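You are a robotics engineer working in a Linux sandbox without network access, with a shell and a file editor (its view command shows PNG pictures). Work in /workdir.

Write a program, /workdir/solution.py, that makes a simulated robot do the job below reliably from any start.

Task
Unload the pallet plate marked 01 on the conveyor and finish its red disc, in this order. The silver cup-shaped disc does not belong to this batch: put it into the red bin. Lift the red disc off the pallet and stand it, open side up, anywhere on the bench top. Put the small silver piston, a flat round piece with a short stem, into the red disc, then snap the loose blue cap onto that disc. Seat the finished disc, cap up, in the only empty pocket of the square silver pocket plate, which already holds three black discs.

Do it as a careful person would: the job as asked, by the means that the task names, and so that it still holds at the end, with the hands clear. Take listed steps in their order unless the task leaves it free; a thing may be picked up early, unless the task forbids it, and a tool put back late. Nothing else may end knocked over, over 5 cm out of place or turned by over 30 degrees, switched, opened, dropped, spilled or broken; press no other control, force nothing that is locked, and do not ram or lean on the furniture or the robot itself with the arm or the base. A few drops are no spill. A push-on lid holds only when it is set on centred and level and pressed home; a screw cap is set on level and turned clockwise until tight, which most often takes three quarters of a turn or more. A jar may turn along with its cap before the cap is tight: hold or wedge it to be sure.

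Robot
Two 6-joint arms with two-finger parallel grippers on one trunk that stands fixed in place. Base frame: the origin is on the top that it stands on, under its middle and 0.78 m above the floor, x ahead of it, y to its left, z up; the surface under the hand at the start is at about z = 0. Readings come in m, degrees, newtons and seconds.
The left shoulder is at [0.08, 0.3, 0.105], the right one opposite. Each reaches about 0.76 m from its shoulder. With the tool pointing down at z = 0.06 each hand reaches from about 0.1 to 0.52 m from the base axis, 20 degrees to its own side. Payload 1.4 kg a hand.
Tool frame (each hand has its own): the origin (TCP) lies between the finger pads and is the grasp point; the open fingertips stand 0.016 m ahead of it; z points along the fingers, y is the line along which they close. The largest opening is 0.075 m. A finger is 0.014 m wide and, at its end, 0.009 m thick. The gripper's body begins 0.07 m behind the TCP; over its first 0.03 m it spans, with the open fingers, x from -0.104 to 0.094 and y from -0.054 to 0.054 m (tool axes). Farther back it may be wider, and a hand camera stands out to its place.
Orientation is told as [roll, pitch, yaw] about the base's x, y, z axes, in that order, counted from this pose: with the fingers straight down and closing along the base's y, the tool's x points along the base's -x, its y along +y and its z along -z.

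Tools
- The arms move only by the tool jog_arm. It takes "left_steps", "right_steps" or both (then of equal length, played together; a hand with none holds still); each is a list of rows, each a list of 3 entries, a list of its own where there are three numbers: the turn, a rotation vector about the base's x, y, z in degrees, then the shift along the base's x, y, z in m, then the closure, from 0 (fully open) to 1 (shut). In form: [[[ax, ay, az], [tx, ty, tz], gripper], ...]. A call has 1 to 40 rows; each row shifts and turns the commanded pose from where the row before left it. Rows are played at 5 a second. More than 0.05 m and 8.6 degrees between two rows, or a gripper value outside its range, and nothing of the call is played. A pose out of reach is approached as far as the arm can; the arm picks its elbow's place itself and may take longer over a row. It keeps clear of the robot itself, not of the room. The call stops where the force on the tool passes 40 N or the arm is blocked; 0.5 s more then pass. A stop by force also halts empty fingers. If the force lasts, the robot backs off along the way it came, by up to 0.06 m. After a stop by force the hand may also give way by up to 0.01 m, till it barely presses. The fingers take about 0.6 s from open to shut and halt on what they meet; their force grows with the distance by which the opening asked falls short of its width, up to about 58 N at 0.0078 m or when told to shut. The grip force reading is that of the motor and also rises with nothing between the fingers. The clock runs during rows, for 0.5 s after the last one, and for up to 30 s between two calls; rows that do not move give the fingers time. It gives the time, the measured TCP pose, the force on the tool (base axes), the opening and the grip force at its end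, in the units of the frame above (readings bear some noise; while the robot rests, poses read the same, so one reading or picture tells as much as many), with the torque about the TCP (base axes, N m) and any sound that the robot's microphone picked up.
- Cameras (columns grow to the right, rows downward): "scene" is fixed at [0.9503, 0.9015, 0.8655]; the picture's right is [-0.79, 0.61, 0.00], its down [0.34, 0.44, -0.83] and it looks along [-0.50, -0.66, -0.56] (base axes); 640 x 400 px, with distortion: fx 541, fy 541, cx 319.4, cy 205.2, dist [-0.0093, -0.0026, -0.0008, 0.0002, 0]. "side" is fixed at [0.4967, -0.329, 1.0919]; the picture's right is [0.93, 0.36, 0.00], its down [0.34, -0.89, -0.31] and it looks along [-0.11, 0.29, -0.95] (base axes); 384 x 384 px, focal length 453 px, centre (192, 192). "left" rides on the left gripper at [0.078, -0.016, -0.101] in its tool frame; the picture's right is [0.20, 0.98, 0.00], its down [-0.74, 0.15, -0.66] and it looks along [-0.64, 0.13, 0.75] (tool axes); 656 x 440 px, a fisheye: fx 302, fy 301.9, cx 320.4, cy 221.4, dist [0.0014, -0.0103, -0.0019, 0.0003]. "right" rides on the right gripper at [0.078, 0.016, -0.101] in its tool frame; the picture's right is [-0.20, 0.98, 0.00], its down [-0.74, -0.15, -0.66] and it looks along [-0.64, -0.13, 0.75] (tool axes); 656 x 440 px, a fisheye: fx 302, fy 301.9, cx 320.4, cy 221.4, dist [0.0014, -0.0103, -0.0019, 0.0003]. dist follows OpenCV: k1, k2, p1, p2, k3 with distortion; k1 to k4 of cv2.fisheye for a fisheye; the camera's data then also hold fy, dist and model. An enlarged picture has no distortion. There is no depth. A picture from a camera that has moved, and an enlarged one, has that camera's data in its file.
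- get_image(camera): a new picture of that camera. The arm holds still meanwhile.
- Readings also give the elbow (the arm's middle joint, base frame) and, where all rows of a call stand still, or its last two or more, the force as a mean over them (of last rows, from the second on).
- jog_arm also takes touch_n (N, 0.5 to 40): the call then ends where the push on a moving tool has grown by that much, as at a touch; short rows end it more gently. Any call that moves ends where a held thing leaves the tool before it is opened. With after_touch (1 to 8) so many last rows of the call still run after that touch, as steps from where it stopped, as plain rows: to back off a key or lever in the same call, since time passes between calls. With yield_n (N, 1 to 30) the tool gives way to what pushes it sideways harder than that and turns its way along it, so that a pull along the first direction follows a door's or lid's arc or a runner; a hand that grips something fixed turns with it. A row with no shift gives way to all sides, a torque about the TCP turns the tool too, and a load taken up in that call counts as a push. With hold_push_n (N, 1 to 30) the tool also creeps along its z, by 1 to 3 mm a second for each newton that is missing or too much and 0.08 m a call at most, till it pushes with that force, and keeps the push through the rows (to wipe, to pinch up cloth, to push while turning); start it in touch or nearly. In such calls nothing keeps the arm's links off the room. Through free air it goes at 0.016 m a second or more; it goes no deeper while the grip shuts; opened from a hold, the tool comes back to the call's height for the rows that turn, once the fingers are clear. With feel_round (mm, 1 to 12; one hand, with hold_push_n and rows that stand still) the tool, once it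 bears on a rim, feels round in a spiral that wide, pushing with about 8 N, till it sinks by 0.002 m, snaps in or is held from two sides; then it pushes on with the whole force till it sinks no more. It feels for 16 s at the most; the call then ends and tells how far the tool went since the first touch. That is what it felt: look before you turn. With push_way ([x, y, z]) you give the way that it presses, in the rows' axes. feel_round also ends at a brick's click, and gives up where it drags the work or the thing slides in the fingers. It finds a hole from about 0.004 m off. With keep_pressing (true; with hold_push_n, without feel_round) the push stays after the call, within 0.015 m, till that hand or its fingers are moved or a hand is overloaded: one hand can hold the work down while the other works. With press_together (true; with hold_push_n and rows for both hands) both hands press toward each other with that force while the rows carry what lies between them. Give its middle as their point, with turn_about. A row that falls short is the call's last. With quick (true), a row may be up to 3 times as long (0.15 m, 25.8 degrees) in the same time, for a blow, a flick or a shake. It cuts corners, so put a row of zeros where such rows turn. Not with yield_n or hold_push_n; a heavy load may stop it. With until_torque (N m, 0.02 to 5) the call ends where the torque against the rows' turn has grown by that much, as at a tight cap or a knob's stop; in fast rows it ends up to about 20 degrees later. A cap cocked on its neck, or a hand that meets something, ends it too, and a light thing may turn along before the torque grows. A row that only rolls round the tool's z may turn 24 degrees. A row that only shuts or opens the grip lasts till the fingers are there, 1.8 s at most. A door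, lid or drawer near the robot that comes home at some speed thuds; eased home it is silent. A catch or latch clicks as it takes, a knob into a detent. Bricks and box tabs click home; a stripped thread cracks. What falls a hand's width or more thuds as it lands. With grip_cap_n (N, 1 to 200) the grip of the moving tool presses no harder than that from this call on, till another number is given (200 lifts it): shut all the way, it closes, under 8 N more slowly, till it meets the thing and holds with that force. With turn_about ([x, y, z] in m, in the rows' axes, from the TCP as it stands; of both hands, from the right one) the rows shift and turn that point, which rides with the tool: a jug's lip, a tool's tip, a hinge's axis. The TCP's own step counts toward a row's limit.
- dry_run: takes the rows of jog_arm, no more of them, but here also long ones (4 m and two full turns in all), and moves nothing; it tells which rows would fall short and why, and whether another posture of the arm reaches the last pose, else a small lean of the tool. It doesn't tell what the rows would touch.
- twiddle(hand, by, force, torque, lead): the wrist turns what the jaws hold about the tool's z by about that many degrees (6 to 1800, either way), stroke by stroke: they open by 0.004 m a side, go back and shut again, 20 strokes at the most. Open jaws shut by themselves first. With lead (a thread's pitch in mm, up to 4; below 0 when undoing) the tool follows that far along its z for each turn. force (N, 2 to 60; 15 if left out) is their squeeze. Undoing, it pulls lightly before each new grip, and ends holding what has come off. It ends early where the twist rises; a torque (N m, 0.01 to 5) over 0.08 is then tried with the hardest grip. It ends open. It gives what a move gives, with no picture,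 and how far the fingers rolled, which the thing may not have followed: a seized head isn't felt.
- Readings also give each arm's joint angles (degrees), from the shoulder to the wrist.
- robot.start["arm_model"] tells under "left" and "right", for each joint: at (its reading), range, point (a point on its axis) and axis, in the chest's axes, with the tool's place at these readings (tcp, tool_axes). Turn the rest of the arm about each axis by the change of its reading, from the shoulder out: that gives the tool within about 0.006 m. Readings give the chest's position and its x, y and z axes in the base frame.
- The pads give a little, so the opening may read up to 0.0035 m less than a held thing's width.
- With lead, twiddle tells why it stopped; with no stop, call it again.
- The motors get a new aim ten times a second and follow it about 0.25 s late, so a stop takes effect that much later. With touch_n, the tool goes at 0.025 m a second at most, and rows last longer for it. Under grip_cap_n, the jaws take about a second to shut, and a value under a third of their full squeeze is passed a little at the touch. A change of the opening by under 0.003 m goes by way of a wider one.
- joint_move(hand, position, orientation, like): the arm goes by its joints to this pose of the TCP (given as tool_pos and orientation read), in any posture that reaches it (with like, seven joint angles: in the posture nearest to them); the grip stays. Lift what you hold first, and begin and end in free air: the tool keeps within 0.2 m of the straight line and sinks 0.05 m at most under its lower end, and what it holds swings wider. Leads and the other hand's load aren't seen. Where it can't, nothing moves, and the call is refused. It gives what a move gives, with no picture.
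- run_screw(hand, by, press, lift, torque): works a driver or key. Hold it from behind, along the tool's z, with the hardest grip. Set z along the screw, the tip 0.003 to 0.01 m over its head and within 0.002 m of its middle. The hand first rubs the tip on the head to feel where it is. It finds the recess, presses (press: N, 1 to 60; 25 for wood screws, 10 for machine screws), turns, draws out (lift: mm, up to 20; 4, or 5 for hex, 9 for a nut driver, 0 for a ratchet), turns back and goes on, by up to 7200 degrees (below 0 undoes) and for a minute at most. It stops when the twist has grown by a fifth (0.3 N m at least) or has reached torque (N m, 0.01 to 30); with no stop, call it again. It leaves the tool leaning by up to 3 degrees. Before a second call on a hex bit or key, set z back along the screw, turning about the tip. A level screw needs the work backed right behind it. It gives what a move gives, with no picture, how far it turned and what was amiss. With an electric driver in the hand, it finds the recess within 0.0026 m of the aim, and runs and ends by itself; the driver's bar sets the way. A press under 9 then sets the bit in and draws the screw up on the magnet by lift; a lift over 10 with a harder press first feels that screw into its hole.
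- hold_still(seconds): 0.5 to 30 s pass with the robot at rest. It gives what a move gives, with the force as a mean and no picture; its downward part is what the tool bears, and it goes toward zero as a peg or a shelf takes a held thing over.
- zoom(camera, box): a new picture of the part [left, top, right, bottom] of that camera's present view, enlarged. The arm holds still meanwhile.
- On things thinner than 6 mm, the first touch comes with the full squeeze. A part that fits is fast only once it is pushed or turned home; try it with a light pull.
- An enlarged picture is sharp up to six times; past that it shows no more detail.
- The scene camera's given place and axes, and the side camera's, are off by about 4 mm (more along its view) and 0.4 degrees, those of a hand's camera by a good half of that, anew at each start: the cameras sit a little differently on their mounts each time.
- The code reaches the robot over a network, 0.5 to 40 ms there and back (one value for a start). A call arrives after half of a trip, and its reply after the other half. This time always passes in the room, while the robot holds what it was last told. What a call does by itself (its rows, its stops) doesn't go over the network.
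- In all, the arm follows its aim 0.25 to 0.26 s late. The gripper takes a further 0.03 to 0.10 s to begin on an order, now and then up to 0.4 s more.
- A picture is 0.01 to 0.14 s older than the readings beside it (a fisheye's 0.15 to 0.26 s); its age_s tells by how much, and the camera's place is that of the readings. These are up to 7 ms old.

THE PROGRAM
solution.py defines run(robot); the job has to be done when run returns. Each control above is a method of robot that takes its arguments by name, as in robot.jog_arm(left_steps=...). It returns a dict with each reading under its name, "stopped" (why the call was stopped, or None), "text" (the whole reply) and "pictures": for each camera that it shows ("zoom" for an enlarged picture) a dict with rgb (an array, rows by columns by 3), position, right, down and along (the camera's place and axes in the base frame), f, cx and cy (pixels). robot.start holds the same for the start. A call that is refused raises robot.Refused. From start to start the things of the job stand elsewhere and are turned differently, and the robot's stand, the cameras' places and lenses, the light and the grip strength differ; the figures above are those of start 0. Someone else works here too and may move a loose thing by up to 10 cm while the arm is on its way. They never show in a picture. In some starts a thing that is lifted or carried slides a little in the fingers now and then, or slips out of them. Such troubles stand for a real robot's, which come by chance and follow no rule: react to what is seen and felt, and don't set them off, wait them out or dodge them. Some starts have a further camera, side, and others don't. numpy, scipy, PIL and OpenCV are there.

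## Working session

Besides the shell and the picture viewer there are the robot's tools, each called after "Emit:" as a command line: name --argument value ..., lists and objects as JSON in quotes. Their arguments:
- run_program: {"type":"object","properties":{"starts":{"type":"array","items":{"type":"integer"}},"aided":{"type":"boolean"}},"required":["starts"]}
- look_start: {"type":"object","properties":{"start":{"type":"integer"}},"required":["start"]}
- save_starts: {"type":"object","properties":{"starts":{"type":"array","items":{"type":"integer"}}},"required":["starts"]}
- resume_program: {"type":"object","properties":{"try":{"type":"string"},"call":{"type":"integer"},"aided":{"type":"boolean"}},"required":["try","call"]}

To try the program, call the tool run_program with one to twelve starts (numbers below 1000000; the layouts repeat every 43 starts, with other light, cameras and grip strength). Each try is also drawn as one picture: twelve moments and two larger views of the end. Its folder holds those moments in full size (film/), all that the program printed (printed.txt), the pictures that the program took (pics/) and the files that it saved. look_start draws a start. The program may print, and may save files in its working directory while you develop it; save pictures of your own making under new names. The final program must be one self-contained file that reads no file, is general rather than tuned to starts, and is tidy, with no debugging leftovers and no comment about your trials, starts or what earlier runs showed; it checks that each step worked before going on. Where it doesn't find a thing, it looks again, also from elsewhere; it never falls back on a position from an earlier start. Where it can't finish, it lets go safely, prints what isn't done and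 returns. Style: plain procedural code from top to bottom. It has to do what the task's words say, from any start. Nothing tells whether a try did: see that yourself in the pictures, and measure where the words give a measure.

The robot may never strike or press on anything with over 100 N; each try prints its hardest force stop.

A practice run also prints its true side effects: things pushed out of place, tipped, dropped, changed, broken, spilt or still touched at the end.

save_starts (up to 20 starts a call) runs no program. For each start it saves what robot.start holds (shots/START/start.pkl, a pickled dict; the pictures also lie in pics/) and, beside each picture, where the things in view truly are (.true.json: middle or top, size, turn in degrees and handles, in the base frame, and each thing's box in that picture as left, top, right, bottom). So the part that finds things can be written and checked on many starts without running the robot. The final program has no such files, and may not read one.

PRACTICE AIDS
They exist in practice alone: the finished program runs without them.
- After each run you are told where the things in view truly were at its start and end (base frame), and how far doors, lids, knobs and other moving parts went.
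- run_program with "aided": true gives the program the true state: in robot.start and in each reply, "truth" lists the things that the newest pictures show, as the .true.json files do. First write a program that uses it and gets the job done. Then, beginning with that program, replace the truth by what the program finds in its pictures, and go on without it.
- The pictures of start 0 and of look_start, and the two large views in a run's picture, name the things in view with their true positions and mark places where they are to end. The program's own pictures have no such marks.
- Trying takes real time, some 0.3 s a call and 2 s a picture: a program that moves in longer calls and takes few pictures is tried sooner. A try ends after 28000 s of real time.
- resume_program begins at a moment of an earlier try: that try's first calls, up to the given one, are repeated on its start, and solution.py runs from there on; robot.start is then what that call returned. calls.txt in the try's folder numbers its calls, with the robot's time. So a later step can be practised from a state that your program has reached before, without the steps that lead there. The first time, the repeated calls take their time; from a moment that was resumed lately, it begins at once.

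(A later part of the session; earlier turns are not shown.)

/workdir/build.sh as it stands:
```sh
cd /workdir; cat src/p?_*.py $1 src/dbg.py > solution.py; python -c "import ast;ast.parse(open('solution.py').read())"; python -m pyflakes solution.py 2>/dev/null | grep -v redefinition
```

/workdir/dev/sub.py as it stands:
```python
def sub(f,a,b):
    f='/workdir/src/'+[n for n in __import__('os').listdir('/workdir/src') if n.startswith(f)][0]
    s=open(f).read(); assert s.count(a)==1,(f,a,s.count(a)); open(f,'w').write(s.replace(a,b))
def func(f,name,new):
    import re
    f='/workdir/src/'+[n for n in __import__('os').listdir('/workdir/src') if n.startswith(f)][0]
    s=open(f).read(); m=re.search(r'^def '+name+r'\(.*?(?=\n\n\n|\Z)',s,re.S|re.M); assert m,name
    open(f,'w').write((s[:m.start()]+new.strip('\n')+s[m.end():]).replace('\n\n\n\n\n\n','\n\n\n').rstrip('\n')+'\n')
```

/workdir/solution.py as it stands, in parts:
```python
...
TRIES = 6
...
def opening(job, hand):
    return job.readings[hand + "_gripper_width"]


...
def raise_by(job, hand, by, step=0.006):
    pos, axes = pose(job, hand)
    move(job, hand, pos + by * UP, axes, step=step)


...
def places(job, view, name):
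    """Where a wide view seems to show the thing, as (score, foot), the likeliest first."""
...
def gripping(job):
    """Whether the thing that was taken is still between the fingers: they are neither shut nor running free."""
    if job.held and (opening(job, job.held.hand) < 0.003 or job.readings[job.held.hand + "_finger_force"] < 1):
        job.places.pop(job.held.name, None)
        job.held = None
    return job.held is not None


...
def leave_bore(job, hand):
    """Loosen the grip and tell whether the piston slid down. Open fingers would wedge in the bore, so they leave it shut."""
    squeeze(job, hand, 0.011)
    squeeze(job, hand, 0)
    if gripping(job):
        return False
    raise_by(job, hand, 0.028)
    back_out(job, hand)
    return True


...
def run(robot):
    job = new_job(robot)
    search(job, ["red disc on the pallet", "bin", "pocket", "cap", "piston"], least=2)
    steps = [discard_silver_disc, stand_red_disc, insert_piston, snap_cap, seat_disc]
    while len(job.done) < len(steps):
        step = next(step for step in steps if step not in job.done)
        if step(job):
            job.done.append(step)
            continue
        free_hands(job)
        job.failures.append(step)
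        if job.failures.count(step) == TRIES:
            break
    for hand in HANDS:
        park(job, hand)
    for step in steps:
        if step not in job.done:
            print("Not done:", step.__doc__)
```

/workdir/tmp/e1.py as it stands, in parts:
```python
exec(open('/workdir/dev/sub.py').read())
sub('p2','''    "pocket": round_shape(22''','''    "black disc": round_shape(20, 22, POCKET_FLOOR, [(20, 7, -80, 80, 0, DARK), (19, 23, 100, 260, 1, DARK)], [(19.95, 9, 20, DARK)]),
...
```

View /workdir/tmp/a.png

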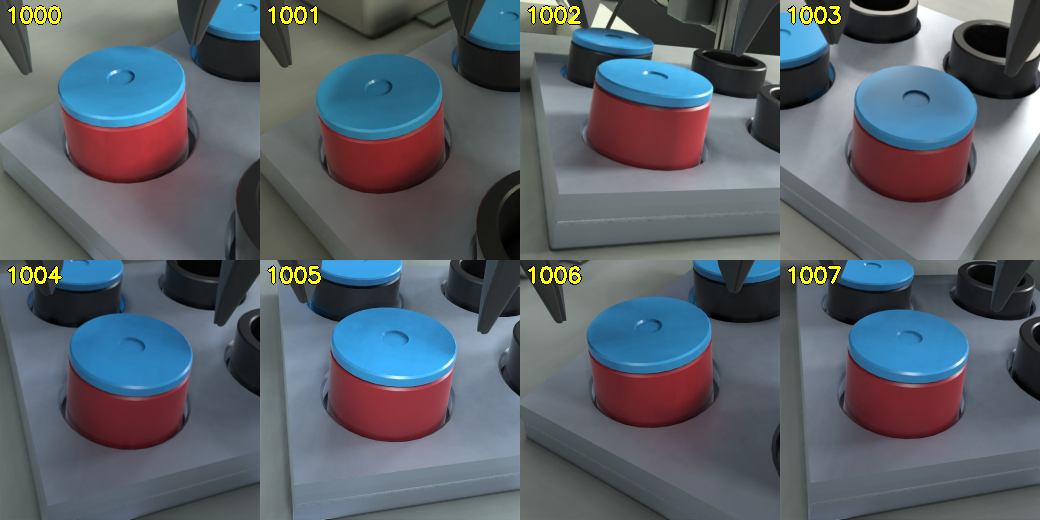

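View /workdir/runs/058_start1002/film.png

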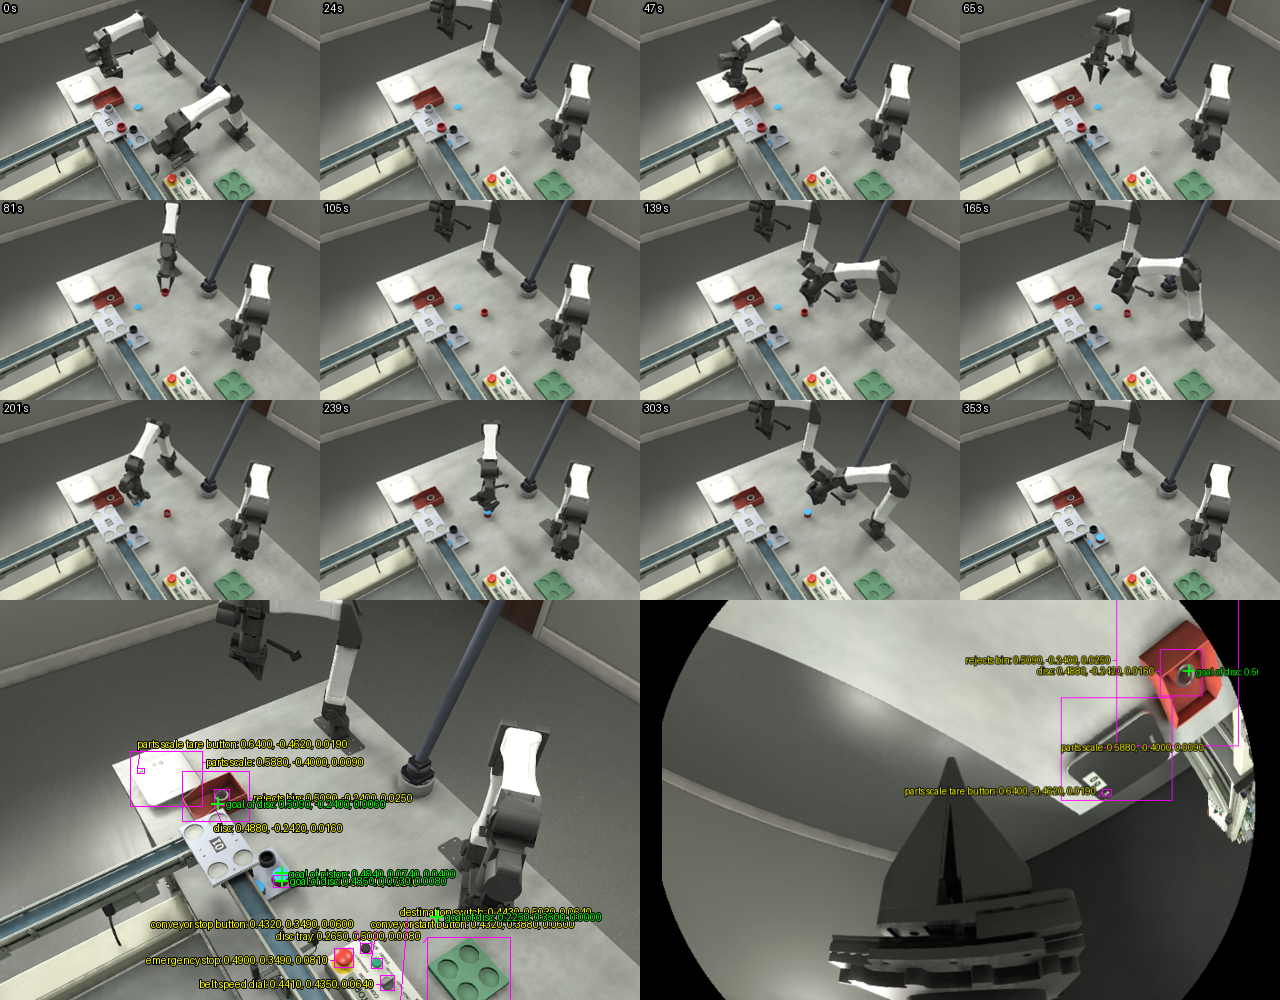

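```bash
cd /workdir && cp solution.py tmp/final_058.py && cat > tmp/e.py <<'EOF'
exec(open('/workdir/dev/sub.py').read())
sub('p6','''        job.places.pop(job.held.name, None)
        job.held = None
    return job.held is not None''','''        print("Slipped from the fingers:", job.held.name)
        job.places.pop(job.held.name, None)
        job.held = None
    return job.held is not None''')
sub('p7','''    if gripping(job):
        return False
    raise_by(job, hand, 0.028)
''','''    if opening(job, hand) > 0.003:
        return False
    job.held = None
    raise_by(job, hand, 0.028)
''')
sub('p9','''        if job.failures.count(step) == TRIES:
            break
''','''        if job.failures.count(step) == TRIES:
            break
        print("Trying again:", step.__doc__)
''')
EOF
python tmp/e.py; sh build.sh
```

```text
(no output)
```

Emit:
run_program --starts '[1008,1009,1010,1011,1012,1013,1014,1015,1016,1017,1018,1019]'

```text
start 1008: the program ran to its end; ended at 286 s after 198 calls; force stops 1, the hardest at 40 N; side effects: none; picture: runs/059_start1008/film.png
truly, at the start (base frame, m): disc middle [0.564, -0.065, 0.161], turned 0.0 degrees; rejects bin middle [0.37, -0.338, 0.025], turned 55.0 degrees; disc middle [0.564, 0.061, 0.161], turned 0.0 degrees; work bench top [0.225, 0.35, 0.0], turned 0.0 degrees; piston middle [0.223, 0.121, 0.008], turned 115.0 degrees; silver plate second pocket top [0.347, -0.006, 0.008], turned 0.0 degrees; conveyor stop button middle [0.432, 0.349, 0.06], slid to -0.0 (shut 0.0, open 0.004); emergency stop middle [0.49, 0.349, 0.081], slid to 0.0 (shut 0.0, open 0.008); conveyor start button middle [0.432, 0.388, 0.06], slid to -0.0 (shut 0.0, open 0.004); belt speed dial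 middle [0.441, 0.435, 0.064], turned to 0.0 degrees (shut -45.0, open 45.0); cap middle [0.25, -0.199, 0.004], turned 0.0 degrees; destination switch middle [0.443, 0.503, 0.064], turned to -45.0 degrees (shut -45.0, open 45.0); main switch middle [0.496, 0.503, 0.064], turned to 90.0 degrees (shut 0.0, open 90.0); parts scale middle [0.588, -0.4, 0.009], turned 0.0 degrees; disc middle [0.413, -0.072, 0.019], turned 0.0 degrees; disc middle [0.347, -0.072, 0.019], turned 0.0 degrees
truly, at the end (base frame, m): disc middle [0.36, -0.338, 0.016], turned -2.0 degrees; rejects bin middle [0.37, -0.338, 0.025], turned 55.0 degrees; disc middle [0.346, -0.007, 0.021], turned 0.0 degrees; work bench top [0.225, 0.35, 0.0], turned 0.0 degrees; piston middle [0.346, -0.007, 0.021], turned 92.0 degrees; silver plate second pocket top [0.347, -0.006, 0.008], turned 0.0 degrees; disc tray middle [0.265, 0.5, 0.008], turned 0.0 degrees; conveyor stop button middle [0.432, 0.349, 0.06], slid to -0.0 (shut 0.0, open 0.004); pallet gate middle [0.471, 0.6, 0.135], slid to 0.0 (shut 0.0, open 0.024); emergency stop middle [0.49, 0.349, 0.081], slid to 0.0 (shut 0.0, open 0.008); parts scale middle [0.588, -0.4, 0.009], turned 0.0 degrees; disc middle [0.347, -0.072, 0.019], turned 0.0 degrees
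truly, parts that move: conveyor stop button slides from 0 (shut) to 4 (open) mm: -0 at the start, -0 to -0 on the way, -0 at the end; emergency stop slides from 0 (shut) to 8 (open) mm: 0 at the start, 0 to 0 on the way, 0 at the end; conveyor start button slides from 0 (shut) to 4 (open) mm: -0 at the start, -0 to -0 on the way, -0 at the end; belt speed dial turns from -45 (shut) to 45 (open) degrees: 0 at the start, 0 to 0 on the way, 0 at the end; destination switch turns from -45 (shut) to 45 (open) degrees: -45 at the start, -45 to -45 on the way, -45 at the end; main switch turns from 0 (shut) to 90 (open) degrees: 90 at the start, 90 to 90 on the way, 90 at the end; pallet gate slides from 0 (shut) to 24 (open) mm: 0 at the start, 0 to 0 on the way, 0 at the end; measure button slides from 0 (shut) to 4 (open) mm: -0 at the start, -0 to -0 on the way, -0 at the end

start 1009: the program ran to its end; ended at 313 s after 209 calls; force stops 0; side effects: none; picture: runs/059_start1009/film.png
truly, at the start (base frame, m): disc middle [0.564, -0.065, 0.161], turned 0.0 degrees; rejects bin middle [0.28, -0.295, 0.025], turned -26.0 degrees; disc middle [0.564, 0.061, 0.161], turned 0.0 degrees; work bench top [0.225, 0.35, 0.0], turned 0.0 degrees; piston middle [0.116, 0.122, 0.008], turned 100.0 degrees; silver plate second pocket top [0.213, 0.073, 0.008], turned 0.0 degrees; conveyor stop button middle [0.432, 0.349, 0.06], slid to -0.0 (shut 0.0, open 0.004); emergency stop middle [0.49, 0.349, 0.081], slid to 0.0 (shut 0.0, open 0.008); conveyor start button middle [0.432, 0.388, 0.06], slid to -0.0 (shut 0.0, open 0.004); belt speed dial middle [0.441, 0.435, 0.064], turned to 0.0 degrees (shut -45.0, open 45.0); destination switch middle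 [0.443, 0.503, 0.064], turned to -45.0 degrees (shut -45.0, open 45.0); main switch middle [0.496, 0.503, 0.064], turned to 90.0 degrees (shut 0.0, open 90.0); parts scale middle [0.588, -0.4, 0.009], turned 0.0 degrees; cap middle [0.279, 0.073, 0.031], turned 0.0 degrees; disc tray middle [0.265, 0.5, 0.008], turned 0.0 degrees; disc middle [0.279, 0.073, 0.019], turned 0.0 degrees
truly, at the end (base frame, m): disc middle [0.281, -0.296, 0.016], turned -23.0 degrees; rejects bin middle [0.28, -0.295, 0.025], turned -26.0 degrees; disc middle [0.214, 0.072, 0.021], turned 24.0 degrees; work bench top [0.225, 0.35, 0.0], turned 0.0 degrees; piston middle [0.214, 0.072, 0.021], turned 84.0 degrees; silver plate second pocket top [0.213, 0.073, 0.008], turned 0.0 degrees; disc tray middle [0.265, 0.5, 0.008], turned 0.0 degrees; belt speed dial middle [0.441, 0.435, 0.064], turned to 0.0 degrees (shut -45.0, open 45.0); conveyor start button middle [0.432, 0.388, 0.06], slid to -0.0 (shut 0.0, open 0.004); conveyor stop button middle [0.432, 0.349, 0.06], slid to -0.0 (shut 0.0, open 0.004); emergency stop middle [0.49, 0.349, 0.081], slid to 0.0 (shut 0.0, open 0.008); cap middle [0.214, 0.072, 0.033], turned -10.0 degrees; cap middle [0.279, 0.073, 0.031], turned 0.0 degrees; disc middle [0.279, 0.073, 0.019], turned 0.0 degrees; parts scale middle [0.588, -0.4, 0.009], turned 0.0 degrees; pocket plate middle [0.246, 0.04, 0.008], turned 0.0 degrees
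truly, parts that move: conveyor stop button slides from 0 (shut) to 4 (open) mm: -0 at the start, -0 to -0 on the way, -0 at the end; emergency stop slides from 0 (shut) to 8 (open) mm: 0 at the start, 0 to 0 on the way, 0 at the end; conveyor start button slides from 0 (shut) to 4 (open) mm: -0 at the start, -0 to -0 on the way, -0 at the end; belt speed dial turns from -45 (shut) to 45 (open) degrees: 0 at the start, 0 to 0 on the way, 0 at the end; destination switch turns from -45 (shut) to 45 (open) degrees: -45 at the start, -45 to -45 on the way, -45 at the end; main switch turns from 0 (shut) to 90 (open) degrees: 90 at the start, 90 to 90 on the way, 90 at the end; measure button slides from 0 (shut) to 4 (open) mm: -0 at the start, -0 to -0 on the way, -0 at the end; pallet gate slides from 0 (shut) to 24 (open) mm: 0 at the start, 0 to 0 on the way, 0 at the end

start 1010: the program ran to its end; ended at 277 s after 200 calls; force stops 0; side effects: none; picture: runs/059_start1010/film.png
truly, at the start (base frame, m): disc middle [0.564, -0.165, 0.161], turned 0.0 degrees; rejects bin middle [0.418, -0.306, 0.025], turned 29.0 degrees; disc middle [0.564, -0.039, 0.161], turned 0.0 degrees; work bench top [0.225, 0.25, 0.0], turned 0.0 degrees; piston middle [0.175, 0.226, 0.008], turned -51.0 degrees; silver plate second pocket top [0.347, 0.049, 0.008], turned 0.0 degrees; conveyor start button middle [0.432, 0.288, 0.06], slid to -0.0 (shut 0.0, open 0.004); belt speed dial middle [0.441, 0.335, 0.064], turned to 0.0 degrees (shut -45.0, open 45.0); conveyor stop button middle [0.432, 0.249, 0.06], slid to -0.0 (shut 0.0, open 0.004); emergency stop middle [0.49, 0.249, 0.081], slid to 0.0 (shut 0.0, open 0.008); destination switch middle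 [0.443, 0.403, 0.064], turned to -45.0 degrees (shut -45.0, open 45.0); main switch middle [0.496, 0.403, 0.064], turned to 90.0 degrees (shut 0.0, open 90.0); disc tray middle [0.265, 0.4, 0.008], turned 0.0 degrees; pallet gate middle [0.471, 0.5, 0.135], slid to 0.0 (shut 0.0, open 0.024); cap middle [0.25, -0.144, 0.004], turned 0.0 degrees; cap middle [0.413, 0.049, 0.031], turned 0.0 degrees
truly, at the end (base frame, m): disc middle [0.416, -0.306, 0.016], turned -15.0 degrees; rejects bin middle [0.418, -0.306, 0.025], turned 29.0 degrees; disc middle [0.347, 0.049, 0.021], turned 34.0 degrees; work bench top [0.225, 0.25, 0.0], turned 0.0 degrees; piston middle [0.347, 0.049, 0.021], turned -76.0 degrees; silver plate second pocket top [0.347, 0.049, 0.008], turned 0.0 degrees; disc tray middle [0.265, 0.4, 0.008], turned 0.0 degrees; destination switch middle [0.443, 0.403, 0.064], turned to -45.0 degrees (shut -45.0, open 45.0); pallet gate middle [0.471, 0.5, 0.135], slid to 0.0 (shut 0.0, open 0.024); measure button middle [0.336, 0.61, 0.027], slid to -0.0 (shut 0.0, open 0.004); belt speed dial middle [0.441, 0.335, 0.064], turned to 0.0 degrees (shut -45.0, open 45.0); conveyor start button middle [0.432, 0.288, 0.06], slid to -0.0 (shut 0.0, open 0.004); main switch middle [0.496, 0.403, 0.064], turned to 90.0 degrees (shut 0.0, open 90.0); conveyor stop button middle [0.432, 0.249, 0.06], slid to -0.0 (shut 0.0, open 0.004); emergency stop middle [0.49, 0.249, 0.081], slid to 0.0 (shut 0.0, open 0.008); press lever middle [0.435, 0.755, 0.32], turned to -0.0 degrees (shut 0.0, open 90.0)
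truly, parts that move: conveyor start button slides from 0 (shut) to 4 (open) mm: -0 at the start, -0 to -0 on the way, -0 at the end; belt speed dial turns from -45 (shut) to 45 (open) degrees: 0 at the start, 0 to 0 on the way, 0 at the end; conveyor stop button slides from 0 (shut) to 4 (open) mm: -0 at the start, -0 to -0 on the way, -0 at the end; emergency stop slides from 0 (shut) to 8 (open) mm: 0 at the start, 0 to 0 on the way, 0 at the end; destination switch turns from -45 (shut) to 45 (open) degrees: -45 at the start, -45 to -45 on the way, -45 at the end; main switch turns from 0 (shut) to 90 (open) degrees: 90 at the start, 90 to 90 on the way, 90 at the end; pallet gate slides from 0 (shut) to 24 (open) mm: 0 at the start, 0 to 0 on the way, 0 at the end; measure button slides from 0 (shut) to 4 (open) mm: -0 at the start, -0 to -0 on the way, -0 at the end

start 1011: the program ran to its end; ended at 334 s after 226 calls; force stops 0; side effects: none; picture: runs/059_start1011/film.png
truly, at the start (base frame, m): disc middle [0.564, -0.065, 0.161], turned 0.0 degrees; rejects bin middle [0.365, -0.276, 0.025], turned 64.0 degrees; disc middle [0.564, 0.061, 0.161], turned 0.0 degrees; work bench top [0.225, 0.35, 0.0], turned 0.0 degrees; piston middle [0.204, 0.166, 0.008], turned -62.0 degrees; silver plate second pocket top [0.385, 0.073, 0.008], turned 0.0 degrees; conveyor stop button middle [0.432, 0.349, 0.06], slid to -0.0 (shut 0.0, open 0.004); emergency stop middle [0.49, 0.349, 0.081], slid to 0.0 (shut 0.0, open 0.008); conveyor start button middle [0.432, 0.388, 0.06], slid to -0.0 (shut 0.0, open 0.004); belt speed dial middle [0.441, 0.435, 0.064], turned to 0.0 degrees (shut -45.0, open 45.0); destination switch middle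 [0.443, 0.503, 0.064], turned to -45.0 degrees (shut -45.0, open 45.0); main switch middle [0.496, 0.503, 0.064], turned to 90.0 degrees (shut 0.0, open 90.0); cap middle [0.288, -0.12, 0.004], turned 0.0 degrees; parts scale middle [0.588, -0.4, 0.009], turned 0.0 degrees; cap middle [0.451, 0.073, 0.031], turned 0.0 degrees; disc middle [0.451, 0.073, 0.019], turned 0.0 degrees
truly, at the end (base frame, m): disc middle [0.346, -0.274, 0.016], turned -17.0 degrees; rejects bin middle [0.365, -0.276, 0.025], turned 64.0 degrees; disc middle [0.385, 0.075, 0.021], turned 36.0 degrees; work bench top [0.225, 0.35, 0.0], turned 0.0 degrees; piston middle [0.385, 0.075, 0.021], turned -54.0 degrees; silver plate second pocket top [0.385, 0.073, 0.008], turned 0.0 degrees; disc tray middle [0.265, 0.5, 0.008], turned 0.0 degrees; belt speed dial middle [0.441, 0.435, 0.064], turned to 0.0 degrees (shut -45.0, open 45.0); conveyor start button middle [0.432, 0.388, 0.06], slid to -0.0 (shut 0.0, open 0.004); destination switch middle [0.443, 0.503, 0.064], turned to -45.0 degrees (shut -45.0, open 45.0); conveyor stop button middle [0.432, 0.349, 0.06], slid to -0.0 (shut 0.0, open 0.004); pallet gate middle [0.471, 0.6, 0.135], slid to 0.0 (shut 0.0, open 0.024); emergency stop middle [0.49, 0.349, 0.081], slid to 0.0 (shut 0.0, open 0.008); main switch middle [0.496, 0.503, 0.064], turned to 90.0 degrees (shut 0.0, open 90.0); parts scale middle [0.588, -0.4, 0.009], turned 0.0 degrees; cap middle [0.385, 0.075, 0.033], turned 44.0 degrees
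truly, parts that move: conveyor stop button slides from 0 (shut) to 4 (open) mm: -0 at the start, -0 to -0 on the way, -0 at the end; emergency stop slides from 0 (shut) to 8 (open) mm: 0 at the start, 0 to 0 on the way, 0 at the end; conveyor start button slides from 0 (shut) to 4 (open) mm: -0 at the start, -0 to -0 on the way, -0 at the end; belt speed dial turns from -45 (shut) to 45 (open) degrees: 0 at the start, 0 to 0 on the way, 0 at the end; destination switch turns from -45 (shut) to 45 (open) degrees: -45 at the start, -45 to -45 on the way, -45 at the end; main switch turns from 0 (shut) to 90 (open) degrees: 90 at the start, 90 to 90 on the way, 90 at the end; pallet gate slides from 0 (shut) to 24 (open) mm: 0 at the start, 0 to 0 on the way, 0 at the end; measure button slides from 0 (shut) to 4 (open) mm: -0 at the start, -0 to -0 on the way, -0 at the end

start 1012: the program ran to its end; ended at 281 s after 205 calls; force stops 0; side effects: none; picture: runs/059_start1012/film.png
truly, at the start (base frame, m): disc middle [0.564, -0.015, 0.161], turned 0.0 degrees; rejects bin middle [0.334, -0.395, 0.025], turned -111.0 degrees; disc middle [0.564, 0.111, 0.161], turned 0.0 degrees; work bench top [0.225, 0.4, 0.0], turned 0.0 degrees; piston middle [0.377, 0.104, 0.008], turned -96.0 degrees; silver plate second pocket top [0.347, 0.026, 0.008], turned 0.0 degrees; conveyor stop button middle [0.432, 0.399, 0.06], slid to -0.0 (shut 0.0, open 0.004); emergency stop middle [0.49, 0.399, 0.081], slid to 0.0 (shut 0.0, open 0.008); conveyor start button middle [0.432, 0.438, 0.06], slid to -0.0 (shut 0.0, open 0.004); belt speed dial middle [0.441, 0.485, 0.064], turned to 0.0 degrees (shut -45.0, open 45.0); parts scale middle [0.588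, -0.35, 0.009], turned 0.0 degrees; cap middle [0.25, -0.167, 0.004], turned 0.0 degrees; destination switch middle [0.443, 0.553, 0.064], turned to -45.0 degrees (shut -45.0, open 45.0); disc middle [0.413, -0.04, 0.019], turned 0.0 degrees; main switch middle [0.496, 0.553, 0.064], turned to 90.0 degrees (shut 0.0, open 90.0); disc middle [0.347, -0.04, 0.019], turned 0.0 degrees
truly, at the end (base frame, m): disc middle [0.321, -0.391, 0.016], turned -36.0 degrees; rejects bin middle [0.334, -0.395, 0.025], turned -111.0 degrees; disc middle [0.347, 0.028, 0.021], turned -25.0 degrees; work bench top [0.225, 0.4, 0.0], turned 0.0 degrees; piston middle [0.347, 0.028, 0.021], turned -115.0 degrees; silver plate second pocket top [0.347, 0.026, 0.008], turned 0.0 degrees; disc tray middle [0.265, 0.55, 0.008], turned 0.0 degrees; conveyor start button middle [0.432, 0.438, 0.06], slid to -0.0 (shut 0.0, open 0.004); conveyor stop button middle [0.432, 0.399, 0.06], slid to -0.0 (shut 0.0, open 0.004); belt speed dial middle [0.441, 0.485, 0.064], turned to 0.0 degrees (shut -45.0, open 45.0); destination switch middle [0.443, 0.553, 0.064], turned to -45.0 degrees (shut -45.0, open 45.0); emergency stop middle [0.49, 0.399, 0.081], slid to 0.0 (shut 0.0, open 0.008); main switch middle [0.496, 0.553, 0.064], turned to 90.0 degrees (shut 0.0, open 90.0); pallet gate middle [0.471, 0.65, 0.135], slid to 0.0 (shut 0.0, open 0.024); measure button middle [0.336, 0.76, 0.027], slid to -0.0 (shut 0.0, open 0.004); parts scale middle [0.588, -0.35, 0.009], turned 0.0 degrees
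truly, parts that move: conveyor stop button slides from 0 (shut) to 4 (open) mm: -0 at the start, -0 to -0 on the way, -0 at the end; emergency stop slides from 0 (shut) to 8 (open) mm: 0 at the start, 0 to 0 on the way, 0 at the end; conveyor start button slides from 0 (shut) to 4 (open) mm: -0 at the start, -0 to -0 on the way, -0 at the end; belt speed dial turns from -45 (shut) to 45 (open) degrees: 0 at the start, 0 to 0 on the way, 0 at the end; destination switch turns from -45 (shut) to 45 (open) degrees: -45 at the start, -45 to -45 on the way, -45 at the end; main switch turns from 0 (shut) to 90 (open) degrees: 90 at the start, 90 to 90 on the way, 90 at the end; parts scale tare button slides from 0 (shut) to 2 (open) mm: -0 at the start, -0 to -0 on the way, -0 at the end; pallet gate slides from 0 (shut) to 24 (open) mm: 0 at the start, 0 to 0 on the way, 0 at the end

start 1013: the program ran to its end; ended at 352 s after 224 calls; force stops 0; side effects: none; picture: runs/059_start1013/film.png
truly, at the start (base frame, m): disc middle [0.564, -0.065, 0.161], turned 0.0 degrees; rejects bin middle [0.343, -0.265, 0.025], turned -52.0 degrees; disc middle [0.564, 0.061, 0.161], turned 0.0 degrees; work bench top [0.225, 0.35, 0.0], turned 0.0 degrees; piston middle [0.301, 0.234, 0.008], turned -63.0 degrees; silver plate second pocket top [0.463, 0.073, 0.008], turned 0.0 degrees; conveyor stop button middle [0.432, 0.349, 0.06], slid to -0.0 (shut 0.0, open 0.004); emergency stop middle [0.49, 0.349, 0.081], slid to 0.0 (shut 0.0, open 0.008); conveyor start button middle [0.432, 0.388, 0.06], slid to -0.0 (shut 0.0, open 0.004); belt speed dial middle [0.441, 0.435, 0.064], turned to 0.0 degrees (shut -45.0, open 45.0); destination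 switch middle [0.443, 0.503, 0.064], turned to -45.0 degrees (shut -45.0, open 45.0); cap middle [0.366, -0.12, 0.004], turned 0.0 degrees; main switch middle [0.496, 0.503, 0.064], turned to 90.0 degrees (shut 0.0, open 90.0); parts scale middle [0.588, -0.4, 0.009], turned 0.0 degrees; disc tray middle [0.265, 0.5, 0.008], turned 0.0 degrees; cap middle [0.529, 0.073, 0.031], turned 0.0 degrees
truly, at the end (base frame, m): disc middle [0.335, -0.264, 0.016], turned -30.0 degrees; rejects bin middle [0.343, -0.265, 0.025], turned -52.0 degrees; disc middle [0.464, 0.072, 0.021], turned 39.0 degrees; work bench top [0.225, 0.35, 0.0], turned 0.0 degrees; piston middle [0.464, 0.072, 0.021], turned -75.0 degrees; silver plate second pocket top [0.463, 0.073, 0.008], turned 0.0 degrees; disc tray middle [0.265, 0.5, 0.008], turned 0.0 degrees; belt speed dial middle [0.441, 0.435, 0.064], turned to 0.0 degrees (shut -45.0, open 45.0); conveyor start button middle [0.432, 0.388, 0.06], slid to -0.0 (shut 0.0, open 0.004); destination switch middle [0.443, 0.503, 0.064], turned to -45.0 degrees (shut -45.0, open 45.0); conveyor stop button middle [0.432, 0.349, 0.06], slid to -0.0 (shut 0.0, open 0.004); pallet gate middle [0.471, 0.6, 0.135], slid to 0.0 (shut 0.0, open 0.024); emergency stop middle [0.49, 0.349, 0.081], slid to 0.0 (shut 0.0, open 0.008); main switch middle [0.496, 0.503, 0.064], turned to 90.0 degrees (shut 0.0, open 90.0); measure button middle [0.336, 0.71, 0.027], slid to -0.0 (shut 0.0, open 0.004); parts scale middle [0.588, -0.4, 0.009], turned 0.0 degrees
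truly, parts that move: conveyor stop button slides from 0 (shut) to 4 (open) mm: -0 at the start, -0 to -0 on the way, -0 at the end; emergency stop slides from 0 (shut) to 8 (open) mm: 0 at the start, 0 to 0 on the way, 0 at the end; conveyor start button slides from 0 (shut) to 4 (open) mm: -0 at the start, -0 to -0 on the way, -0 at the end; belt speed dial turns from -45 (shut) to 45 (open) degrees: 0 at the start, 0 to 0 on the way, 0 at the end; destination switch turns from -45 (shut) to 45 (open) degrees: -45 at the start, -45 to -45 on the way, -45 at the end; main switch turns from 0 (shut) to 90 (open) degrees: 90 at the start, 90 to 90 on the way, 90 at the end; pallet gate slides from 0 (shut) to 24 (open) mm: 0 at the start, 0 to 0 on the way, 0 at the end; measure button slides from 0 (shut) to 4 (open) mm: -0 at the start, -0 to -0 on the way, -0 at the end

start 1014: the program ran to its end; ended at 415 s after 285 calls; force stops 0; side effects: none; picture: runs/059_start1014/film.png
truly, at the start (base frame, m): disc middle [0.564, -0.015, 0.161], turned 0.0 degrees; rejects bin middle [0.318, -0.359, 0.025], turned 178.0 degrees; disc middle [0.564, 0.111, 0.161], turned 0.0 degrees; work bench top [0.225, 0.4, 0.0], turned 0.0 degrees; piston middle [0.357, 0.055, 0.008], turned -21.0 degrees; silver plate second pocket top [0.347, -0.021, 0.008], turned 0.0 degrees; conveyor stop button middle [0.432, 0.399, 0.06], slid to -0.0 (shut 0.0, open 0.004); emergency stop middle [0.49, 0.399, 0.081], slid to 0.0 (shut 0.0, open 0.008); conveyor start button middle [0.432, 0.438, 0.06], slid to -0.0 (shut 0.0, open 0.004); belt speed dial middle [0.441, 0.485, 0.064], turned to 0.0 degrees (shut -45.0, open 45.0); cap middle [0.25, -0.214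, 0.004], turned 0.0 degrees; parts scale middle [0.588, -0.35, 0.009], turned 0.0 degrees; disc middle [0.413, -0.087, 0.019], turned 0.0 degrees; disc middle [0.347, -0.087, 0.019], turned 0.0 degrees; destination switch middle [0.443, 0.553, 0.064], turned to -45.0 degrees (shut -45.0, open 45.0); pocket plate middle [0.38, -0.054, 0.008], turned 0.0 degrees
truly, at the end (base frame, m): disc middle [0.301, -0.354, 0.016], turned -42.0 degrees; rejects bin middle [0.318, -0.359, 0.025], turned 178.0 degrees; disc middle [0.345, -0.02, 0.021], turned -33.0 degrees; work bench top [0.225, 0.4, 0.0], turned 0.0 degrees; piston middle [0.346, -0.02, 0.021], turned -31.0 degrees; silver plate second pocket top [0.347, -0.021, 0.008], turned 0.0 degrees; disc tray middle [0.265, 0.55, 0.008], turned 0.0 degrees; conveyor start button middle [0.432, 0.438, 0.06], slid to -0.0 (shut 0.0, open 0.004); conveyor stop button middle [0.432, 0.399, 0.06], slid to -0.0 (shut 0.0, open 0.004); belt speed dial middle [0.441, 0.485, 0.064], turned to 0.0 degrees (shut -45.0, open 45.0); destination switch middle [0.443, 0.553, 0.064], turned to -45.0 degrees (shut -45.0, open 45.0); emergency stop middle [0.49, 0.399, 0.081], slid to 0.0 (shut 0.0, open 0.008); main switch middle [0.496, 0.553, 0.064], turned to 90.0 degrees (shut 0.0, open 90.0); disc middle [0.347, -0.087, 0.019], turned 0.0 degrees; parts scale middle [0.588, -0.35, 0.009], turned 0.0 degrees; disc middle [0.413, -0.087, 0.019], turned 0.0 degrees
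truly, parts that move: conveyor stop button slides from 0 (shut) to 4 (open) mm: -0 at the start, -0 to -0 on the way, -0 at the end; emergency stop slides from 0 (shut) to 8 (open) mm: 0 at the start, 0 to 0 on the way, 0 at the end; conveyor start button slides from 0 (shut) to 4 (open) mm: -0 at the start, -0 to -0 on the way, -0 at the end; belt speed dial turns from -45 (shut) to 45 (open) degrees: 0 at the start, 0 to 0 on the way, 0 at the end; destination switch turns from -45 (shut) to 45 (open) degrees: -45 at the start, -45 to -45 on the way, -45 at the end; main switch turns from 0 (shut) to 90 (open) degrees: 90 at the start, 90 to 90 on the way, 90 at the end; pallet gate slides from 0 (shut) to 24 (open) mm: 0 at the start, 0 to 0 on the way, 0 at the end; measure button slides from 0 (shut) to 4 (open) mm: -0 at the start, -0 to -0 on the way, -0 at the end
Slipped from the fingers: red disc
Trying again: stand the red disc on the bench
Trying again: put the piston into the red disc

start 1015: the program ran to its end; ended at 310 s after 217 calls; force stops 0; side effects: none; picture: runs/059_start1015/film.png
truly, at the start (base frame, m): disc middle [0.564, -0.065, 0.161], turned 0.0 degrees; rejects bin middle [0.465, -0.227, 0.025], turned -169.0 degrees; disc middle [0.564, 0.061, 0.161], turned 0.0 degrees; work bench top [0.225, 0.35, 0.0], turned 0.0 degrees; piston middle [0.278, 0.121, 0.008], turned 153.0 degrees; silver plate second pocket top [0.347, 0.041, 0.008], turned 0.0 degrees; conveyor stop button middle [0.432, 0.349, 0.06], slid to -0.0 (shut 0.0, open 0.004); emergency stop middle [0.49, 0.349, 0.081], slid to 0.0 (shut 0.0, open 0.008); conveyor start button middle [0.432, 0.388, 0.06], slid to -0.0 (shut 0.0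, open 0.004); belt speed dial middle [0.441, 0.435, 0.064], turned to 0.0 degrees (shut -45.0, open 45.0); destination switch middle [0.443, 0.503, 0.064], turned to -45.0 degrees (shut -45.0, open 45.0); main switch middle [0.496, 0.503, 0.064], turned to 90.0 degrees (shut 0.0, open 90.0); cap middle [0.25, -0.152, 0.004], turned 0.0 degrees; parts scale middle [0.588, -0.4, 0.009], turned 0.0 degrees; disc tray middle [0.265, 0.5, 0.008], turned 0.0 degrees; cap middle [0.413, 0.041, 0.031], turned 0.0 degrees
truly, at the end (base frame, m): disc middle [0.453, -0.234, 0.016], turned -14.0 degrees; rejects bin middle [0.465, -0.227, 0.025], turned -169.0 degrees; disc middle [0.346, 0.04, 0.021], turned 10.0 degrees; work bench top [0.225, 0.35, 0.0], turned 0.0 degrees; piston middle [0.345, 0.04, 0.021], turned 157.0 degrees; silver plate second pocket top [0.347, 0.041, 0.008], turned 0.0 degrees; disc tray middle [0.265, 0.5, 0.008], turned 0.0 degrees; destination switch middle [0.443, 0.503, 0.064], turned to -45.0 degrees (shut -45.0, open 45.0); pallet gate middle [0.471, 0.6, 0.135], slid to 0.0 (shut 0.0, open 0.024); emergency stop middle [0.49, 0.349, 0.081], slid to 0.0 (shut 0.0, open 0.008); main switch middle [0.496, 0.503, 0.064], turned to 90.0 degrees (shut 0.0, open 90.0); parts scale middle [0.588, -0.4, 0.009], turned 0.0 degrees
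truly, parts that move: conveyor stop button slides from 0 (shut) to 4 (open) mm: -0 at the start, -0 to -0 on the way, -0 at the end; emergency stop slides from 0 (shut) to 8 (open) mm: 0 at the start, 0 to 0 on the way, 0 at the end; conveyor start button slides from 0 (shut) to 4 (open) mm: -0 at the start, -0 to -0 on the way, -0 at the end; belt speed dial turns from -45 (shut) to 45 (open) degrees: 0 at the start, 0 to 0 on the way, 0 at the end; destination switch turns from -45 (shut) to 45 (open) degrees: -45 at the start, -45 to -45 on the way, -45 at the end; main switch turns from 0 (shut) to 90 (open) degrees: 90 at the start, 90 to 90 on the way, 90 at the end; pallet gate slides from 0 (shut) to 24 (open) mm: 0 at the start, 0 to 0 on the way, 0 at the end; measure button slides from 0 (shut) to 4 (open) mm: -0 at the start, -0 to -0 on the way, -0 at the end

start 1016: the program ran to its end; ended at 285 s after 208 calls; force stops 0; side effects: none; picture: runs/059_start1016/film.png
truly, at the start (base frame, m): disc middle [0.564, -0.365, 0.161], turned 0.0 degrees; rejects bin middle [0.186, -0.616, 0.025], turned -124.0 degrees; disc middle [0.564, -0.239, 0.161], turned 0.0 degrees; work bench top [0.225, 0.05, 0.0], turned 0.0 degrees; piston middle [0.221, -0.058, 0.008], turned 180.0 degrees; silver plate second pocket top [0.289, -0.227, 0.008], turned 0.0 degrees; pallet gate middle [0.471, 0.3, 0.135], slid to 0.0 (shut 0.0, open 0.024); destination switch middle [0.443, 0.203, 0.064], turned to -45.0 degrees (shut -45.0, open 45.0); main switch middle [0.496, 0.203, 0.064], turned to 90.0 degrees (shut 0.0, open 90.0); measure button middle [0.336, 0.41, 0.027], slid to -0.0 (shut 0.0, open 0.004); cap middle [0.192, -0.42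, 0.004], turned 0.0 degrees; belt speed dial middle [0.441, 0.135, 0.064], turned to 0.0 degrees (shut -45.0, open 45.0); disc tray middle [0.265, 0.2, 0.008], turned 0.0 degrees; conveyor start button middle [0.432, 0.088, 0.06], slid to -0.0 (shut 0.0, open 0.004); conveyor stop button middle [0.432, 0.049, 0.06], slid to -0.0 (shut 0.0, open 0.004); emergency stop middle [0.49, 0.049, 0.081], slid to 0.0 (shut 0.0, open 0.008)
truly, at the end (base frame, m): disc middle [0.187, -0.615, 0.016], turned -59.0 degrees; rejects bin middle [0.186, -0.616, 0.025], turned -124.0 degrees; disc middle [0.288, -0.228, 0.021], turned 4.0 degrees; work bench top [0.225, 0.05, 0.0], turned 0.0 degrees; piston middle [0.288, -0.229, 0.021], turned 125.0 degrees; silver plate second pocket top [0.289, -0.227, 0.008], turned 0.0 degrees; measure button middle [0.336, 0.41, 0.027], slid to -0.0 (shut 0.0, open 0.004); disc middle [0.289, -0.293, 0.019], turned 0.0 degrees; disc middle [0.355, -0.293, 0.019], turned 0.0 degrees; cap middle [0.288, -0.228, 0.033], turned 104.0 degrees; pocket plate middle [0.322, -0.26, 0.008], turned 0.0 degrees; pallet gate middle [0.471, 0.3, 0.135], slid to 0.0 (shut 0.0, open 0.024); cap middle [0.355, -0.227, 0.031], turned 0.0 degrees; disc tray middle [0.265, 0.2, 0.008], turned 0.0 degrees; disc middle [0.355, -0.227, 0.019], turned 0.0 degrees; destination switch middle [0.443, 0.203, 0.064], turned to -45.0 degrees (shut -45.0, open 45.0)
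truly, parts that move: pallet gate slides from 0 (shut) to 24 (open) mm: 0 at the start, 0 to 0 on the way, 0 at the end; destination switch turns from -45 (shut) to 45 (open) degrees: -45 at the start, -45 to -45 on the way, -45 at the end; main switch turns from 0 (shut) to 90 (open) degrees: 90 at the start, 90 to 90 on the way, 90 at the end; measure button slides from 0 (shut) to 4 (open) mm: -0 at the start, -0 to -0 on the way, -0 at the end; belt speed dial turns from -45 (shut) to 45 (open) degrees: 0 at the start, 0 to 0 on the way, 0 at the end; conveyor start button slides from 0 (shut) to 4 (open) mm: -0 at the start, -0 to -0 on the way, -0 at the end; conveyor stop button slides from 0 (shut) to 4 (open) mm: -0 at the start, -0 to -0 on the way, -0 at the end; emergency stop slides from 0 (shut) to 8 (open) mm: 0 at the start, 0 to 0 on the way, 0 at the end

start 1017: the program ran to its end; ended at 460 s after 299 calls; force stops 0; side effects: none; picture: runs/059_start1017/film.png
truly, at the start (base frame, m): disc middle [0.564, -0.015, 0.161], turned 0.0 degrees; rejects bin middle [0.405, -0.27, 0.025], turned 131.0 degrees; disc middle [0.564, 0.111, 0.161], turned 0.0 degrees; work bench top [0.225, 0.4, 0.0], turned 0.0 degrees; piston middle [0.318, 0.094, 0.008], turned 139.0 degrees; silver plate second pocket top [0.347, 0.021, 0.008], turned 0.0 degrees; conveyor stop button middle [0.432, 0.399, 0.06], slid to -0.0 (shut 0.0, open 0.004); conveyor start button middle [0.432, 0.438, 0.06], slid to -0.0 (shut 0.0, open 0.004); belt speed dial middle [0.441, 0.485, 0.064], turned to 0.0 degrees (shut -45.0, open 45.0); parts scale middle [0.588, -0.35, 0.009], turned 0.0 degrees; cap middle [0.25, -0.172, 0.004], turned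 0.0 degrees; destination switch middle [0.443, 0.553, 0.064], turned to -45.0 degrees (shut -45.0, open 45.0); disc middle [0.413, -0.045, 0.019], turned 0.0 degrees; disc middle [0.347, -0.045, 0.019], turned 0.0 degrees; main switch middle [0.496, 0.553, 0.064], turned to 90.0 degrees (shut 0.0, open 90.0); parts scale tare button middle [0.64, -0.412, 0.019], slid to -0.0 (shut 0.0, open 0.002)
truly, at the end (base frame, m): disc middle [0.428, -0.32, 0.023], turned -41.0 degrees; rejects bin middle [0.396, -0.279, 0.025], turned 137.0 degrees; disc middle [0.347, 0.022, 0.021], turned 9.0 degrees; work bench top [0.225, 0.4, 0.0], turned 0.0 degrees; piston middle [0.346, 0.022, 0.021], turned 74.0 degrees; silver plate second pocket top [0.347, 0.021, 0.008], turned 0.0 degrees; disc tray middle [0.265, 0.55, 0.008], turned 0.0 degrees; conveyor start button middle [0.432, 0.438, 0.06], slid to -0.0 (shut 0.0, open 0.004); conveyor stop button middle [0.432, 0.399, 0.06], slid to -0.0 (shut 0.0, open 0.004); belt speed dial middle [0.441, 0.485, 0.064], turned to 0.0 degrees (shut -45.0, open 45.0); destination switch middle [0.443, 0.553, 0.064], turned to -45.0 degrees (shut -45.0, open 45.0); emergency stop middle [0.49, 0.399, 0.081], slid to 0.0 (shut 0.0, open 0.008); main switch middle [0.496, 0.553, 0.064], turned to 90.0 degrees (shut 0.0, open 90.0); pallet gate middle [0.471, 0.65, 0.135], slid to 0.0 (shut 0.0, open 0.024); parts scale middle [0.588, -0.35, 0.009], turned 0.0 degrees; disc middle [0.347, -0.045, 0.019], turned 0.0 degrees
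truly, parts that move: conveyor stop button slides from 0 (shut) to 4 (open) mm: -0 at the start, -0 to -0 on the way, -0 at the end; conveyor start button slides from 0 (shut) to 4 (open) mm: -0 at the start, -0 to -0 on the way, -0 at the end; belt speed dial turns from -45 (shut) to 45 (open) degrees: 0 at the start, 0 to 0 on the way, 0 at the end; destination switch turns from -45 (shut) to 45 (open) degrees: -45 at the start, -45 to -45 on the way, -45 at the end; main switch turns from 0 (shut) to 90 (open) degrees: 90 at the start, 90 to 90 on the way, 90 at the end; parts scale tare button slides from 0 (shut) to 2 (open) mm: -0 at the start, -0 to -0 on the way, -0 at the end; emergency stop slides from 0 (shut) to 8 (open) mm: 0 at the start, 0 to 0 on the way, 0 at the end; pallet gate slides from 0 (shut) to 24 (open) mm: 0 at the start, 0 to 0 on the way, 0 at the end
Slipped from the fingers: silver disc
Trying again: put the silver disc into the red bin
Slipped from the fingers: silver disc
Trying again: put the silver disc into the red bin
Trying again: put the piston into the red disc

start 1018: the program ran to its end; ended at 337 s after 221 calls; force stops 0; side effects: none; picture: runs/059_start1018/film.png
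truly, at the start (base frame, m): disc middle [0.564, -0.065, 0.161], turned 0.0 degrees; rejects bin middle [0.419, -0.251, 0.025], turned 105.0 degrees; disc middle [0.564, 0.061, 0.161], turned 0.0 degrees; work bench top [0.225, 0.35, 0.0], turned 0.0 degrees; piston middle [0.426, 0.139, 0.008], turned -43.0 degrees; silver plate second pocket top [0.514, 0.073, 0.008], turned 0.0 degrees; conveyor stop button middle [0.432, 0.349, 0.06], slid to -0.0 (shut 0.0, open 0.004); emergency stop middle [0.49, 0.349, 0.081], slid to 0.0 (shut 0.0, open 0.008); conveyor start button middle [0.432, 0.388, 0.06], slid to -0.0 (shut 0.0, open 0.004); belt speed dial middle [0.441, 0.435, 0.064], turned to 0.0 degrees (shut -45.0, open 45.0); cap middle [0.417, -0.12, 0.004], turned 0.0 degrees; destination switch middle [0.443, 0.503, 0.064], turned to -45.0 degrees (shut -45.0, open 45.0); main switch middle [0.496, 0.503, 0.064], turned to 90.0 degrees (shut 0.0, open 90.0); parts scale middle [0.588, -0.4, 0.009], turned 0.0 degrees; disc tray middle [0.265, 0.5, 0.008], turned 0.0 degrees; cap middle [0.58, 0.073, 0.031], turned 0.0 degrees
truly, at the end (base frame, m): disc middle [0.409, -0.247, 0.016], turned -46.0 degrees; rejects bin middle [0.419, -0.251, 0.025], turned 105.0 degrees; disc middle [0.513, 0.074, 0.021], turned 62.0 degrees; work bench top [0.225, 0.35, 0.0], turned 0.0 degrees; piston middle [0.512, 0.074, 0.021], turned 3.0 degrees; silver plate second pocket top [0.514, 0.073, 0.008], turned 0.0 degrees; disc tray middle [0.265, 0.5, 0.008], turned 0.0 degrees; belt speed dial middle [0.441, 0.435, 0.064], turned to 0.0 degrees (shut -45.0, open 45.0); conveyor start button middle [0.432, 0.388, 0.06], slid to -0.0 (shut 0.0, open 0.004); conveyor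 stop button middle [0.432, 0.349, 0.06], slid to -0.0 (shut 0.0, open 0.004); emergency stop middle [0.49, 0.349, 0.081], slid to 0.0 (shut 0.0, open 0.008); parts scale middle [0.588, -0.4, 0.009], turned 0.0 degrees; parts scale tare button middle [0.64, -0.462, 0.019], slid to -0.0 (shut 0.0, open 0.002)
truly, parts that move: conveyor stop button slides from 0 (shut) to 4 (open) mm: -0 at the start, -0 to -0 on the way, -0 at the end; emergency stop slides from 0 (shut) to 8 (open) mm: 0 at the start, 0 to 0 on the way, 0 at the end; conveyor start button slides from 0 (shut) to 4 (open) mm: -0 at the start, -0 to -0 on the way, -0 at the end; belt speed dial turns from -45 (shut) to 45 (open) degrees: 0 at the start, 0 to 0 on the way, 0 at the end; destination switch turns from -45 (shut) to 45 (open) degrees: -45 at the start, -45 to -45 on the way, -45 at the end; main switch turns from 0 (shut) to 90 (open) degrees: 90 at the start, 90 to 90 on the way, 90 at the end; parts scale tare button slides from 0 (shut) to 2 (open) mm: -0 at the start, -0 to -0 on the way, -0 at the end; pallet gate slides from 0 (shut) to 24 (open) mm: 0 at the start, 0 to 0 on the way, 0 at the end

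start 1019: the program ran to its end; ended at 301 s after 200 calls; force stops 0; side effects: none; picture: runs/059_start1019/film.png
truly, at the start (base frame, m): disc middle [0.564, -0.065, 0.161], turned 0.0 degrees; rejects bin middle [0.299, -0.34, 0.025], turned 73.0 degrees; disc middle [0.564, 0.061, 0.161], turned 0.0 degrees; work bench top [0.225, 0.35, 0.0], turned 0.0 degrees; piston middle [0.355, 0.267, 0.008], turned 67.0 degrees; silver plate second pocket top [0.347, 0.022, 0.008], turned 0.0 degrees; conveyor stop button middle [0.432, 0.349, 0.06], slid to -0.0 (shut 0.0, open 0.004); emergency stop middle [0.49, 0.349, 0.081], slid to 0.0 (shut 0.0, open 0.008); conveyor start button middle [0.432, 0.388, 0.06], slid to -0.0 (shut 0.0, open 0.004); belt speed dial middle [0.441, 0.435, 0.064], turned to 0.0 degrees (shut -45.0, open 45.0); destination switch middle [0.443, 0.503, 0.064], turned to -45.0 degrees (shut -45.0, open 45.0); cap middle [0.25, -0.171, 0.004], turned 0.0 degrees; main switch middle [0.496, 0.503, 0.064], turned to 90.0 degrees (shut 0.0, open 90.0); parts scale middle [0.588, -0.4, 0.009], turned 0.0 degrees; disc tray middle [0.265, 0.5, 0.008], turned 0.0 degrees; disc middle [0.413, -0.044, 0.019], turned 0.0 degrees
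truly, at the end (base frame, m): disc middle [0.28, -0.345, 0.016], turned -5.0 degrees; rejects bin middle [0.299, -0.34, 0.025], turned 72.0 degrees; disc middle [0.346, 0.023, 0.021], turned 41.0 degrees; work bench top [0.225, 0.35, 0.0], turned 0.0 degrees; piston middle [0.345, 0.023, 0.021], turned 11.0 degrees; silver plate second pocket top [0.347, 0.022, 0.008], turned 0.0 degrees; disc tray middle [0.265, 0.5, 0.008], turned 0.0 degrees; belt speed dial middle [0.441, 0.435, 0.064], turned to 0.0 degrees (shut -45.0, open 45.0); conveyor start button middle [0.432, 0.388, 0.06], slid to -0.0 (shut 0.0, open 0.004); conveyor stop button middle [0.432, 0.349, 0.06], slid to -0.0 (shut 0.0, open 0.004); emergency stop middle [0.49, 0.349, 0.081], slid to 0.0 (shut 0.0, open 0.008); parts scale middle [0.588, -0.4, 0.009], turned 0.0 degrees; parts scale tare button middle [0.64, -0.462, 0.019], slid to -0.0 (shut 0.0, open 0.002)
truly, parts that move: conveyor stop button slides from 0 (shut) to 4 (open) mm: -0 at the start, -0 to -0 on the way, -0 at the end; emergency stop slides from 0 (shut) to 8 (open) mm: 0 at the start, 0 to 0 on the way, 0 at the end; conveyor start button slides from 0 (shut) to 4 (open) mm: -0 at the start, -0 to -0 on the way, -0 at the end; belt speed dial turns from -45 (shut) to 45 (open) degrees: 0 at the start, 0 to 0 on the way, 0 at the end; destination switch turns from -45 (shut) to 45 (open) degrees: -45 at the start, -45 to -45 on the way, -45 at the end; main switch turns from 0 (shut) to 90 (open) degrees: 90 at the start, 90 to 90 on the way, 90 at the end; pallet gate slides from 0 (shut) to 24 (open) mm: 0 at the start, 0 to 0 on the way, 0 at the end; measure button slides from 0 (shut) to 4 (open) mm: -0 at the start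, -0 to -0 on the way, -0 at the end
```

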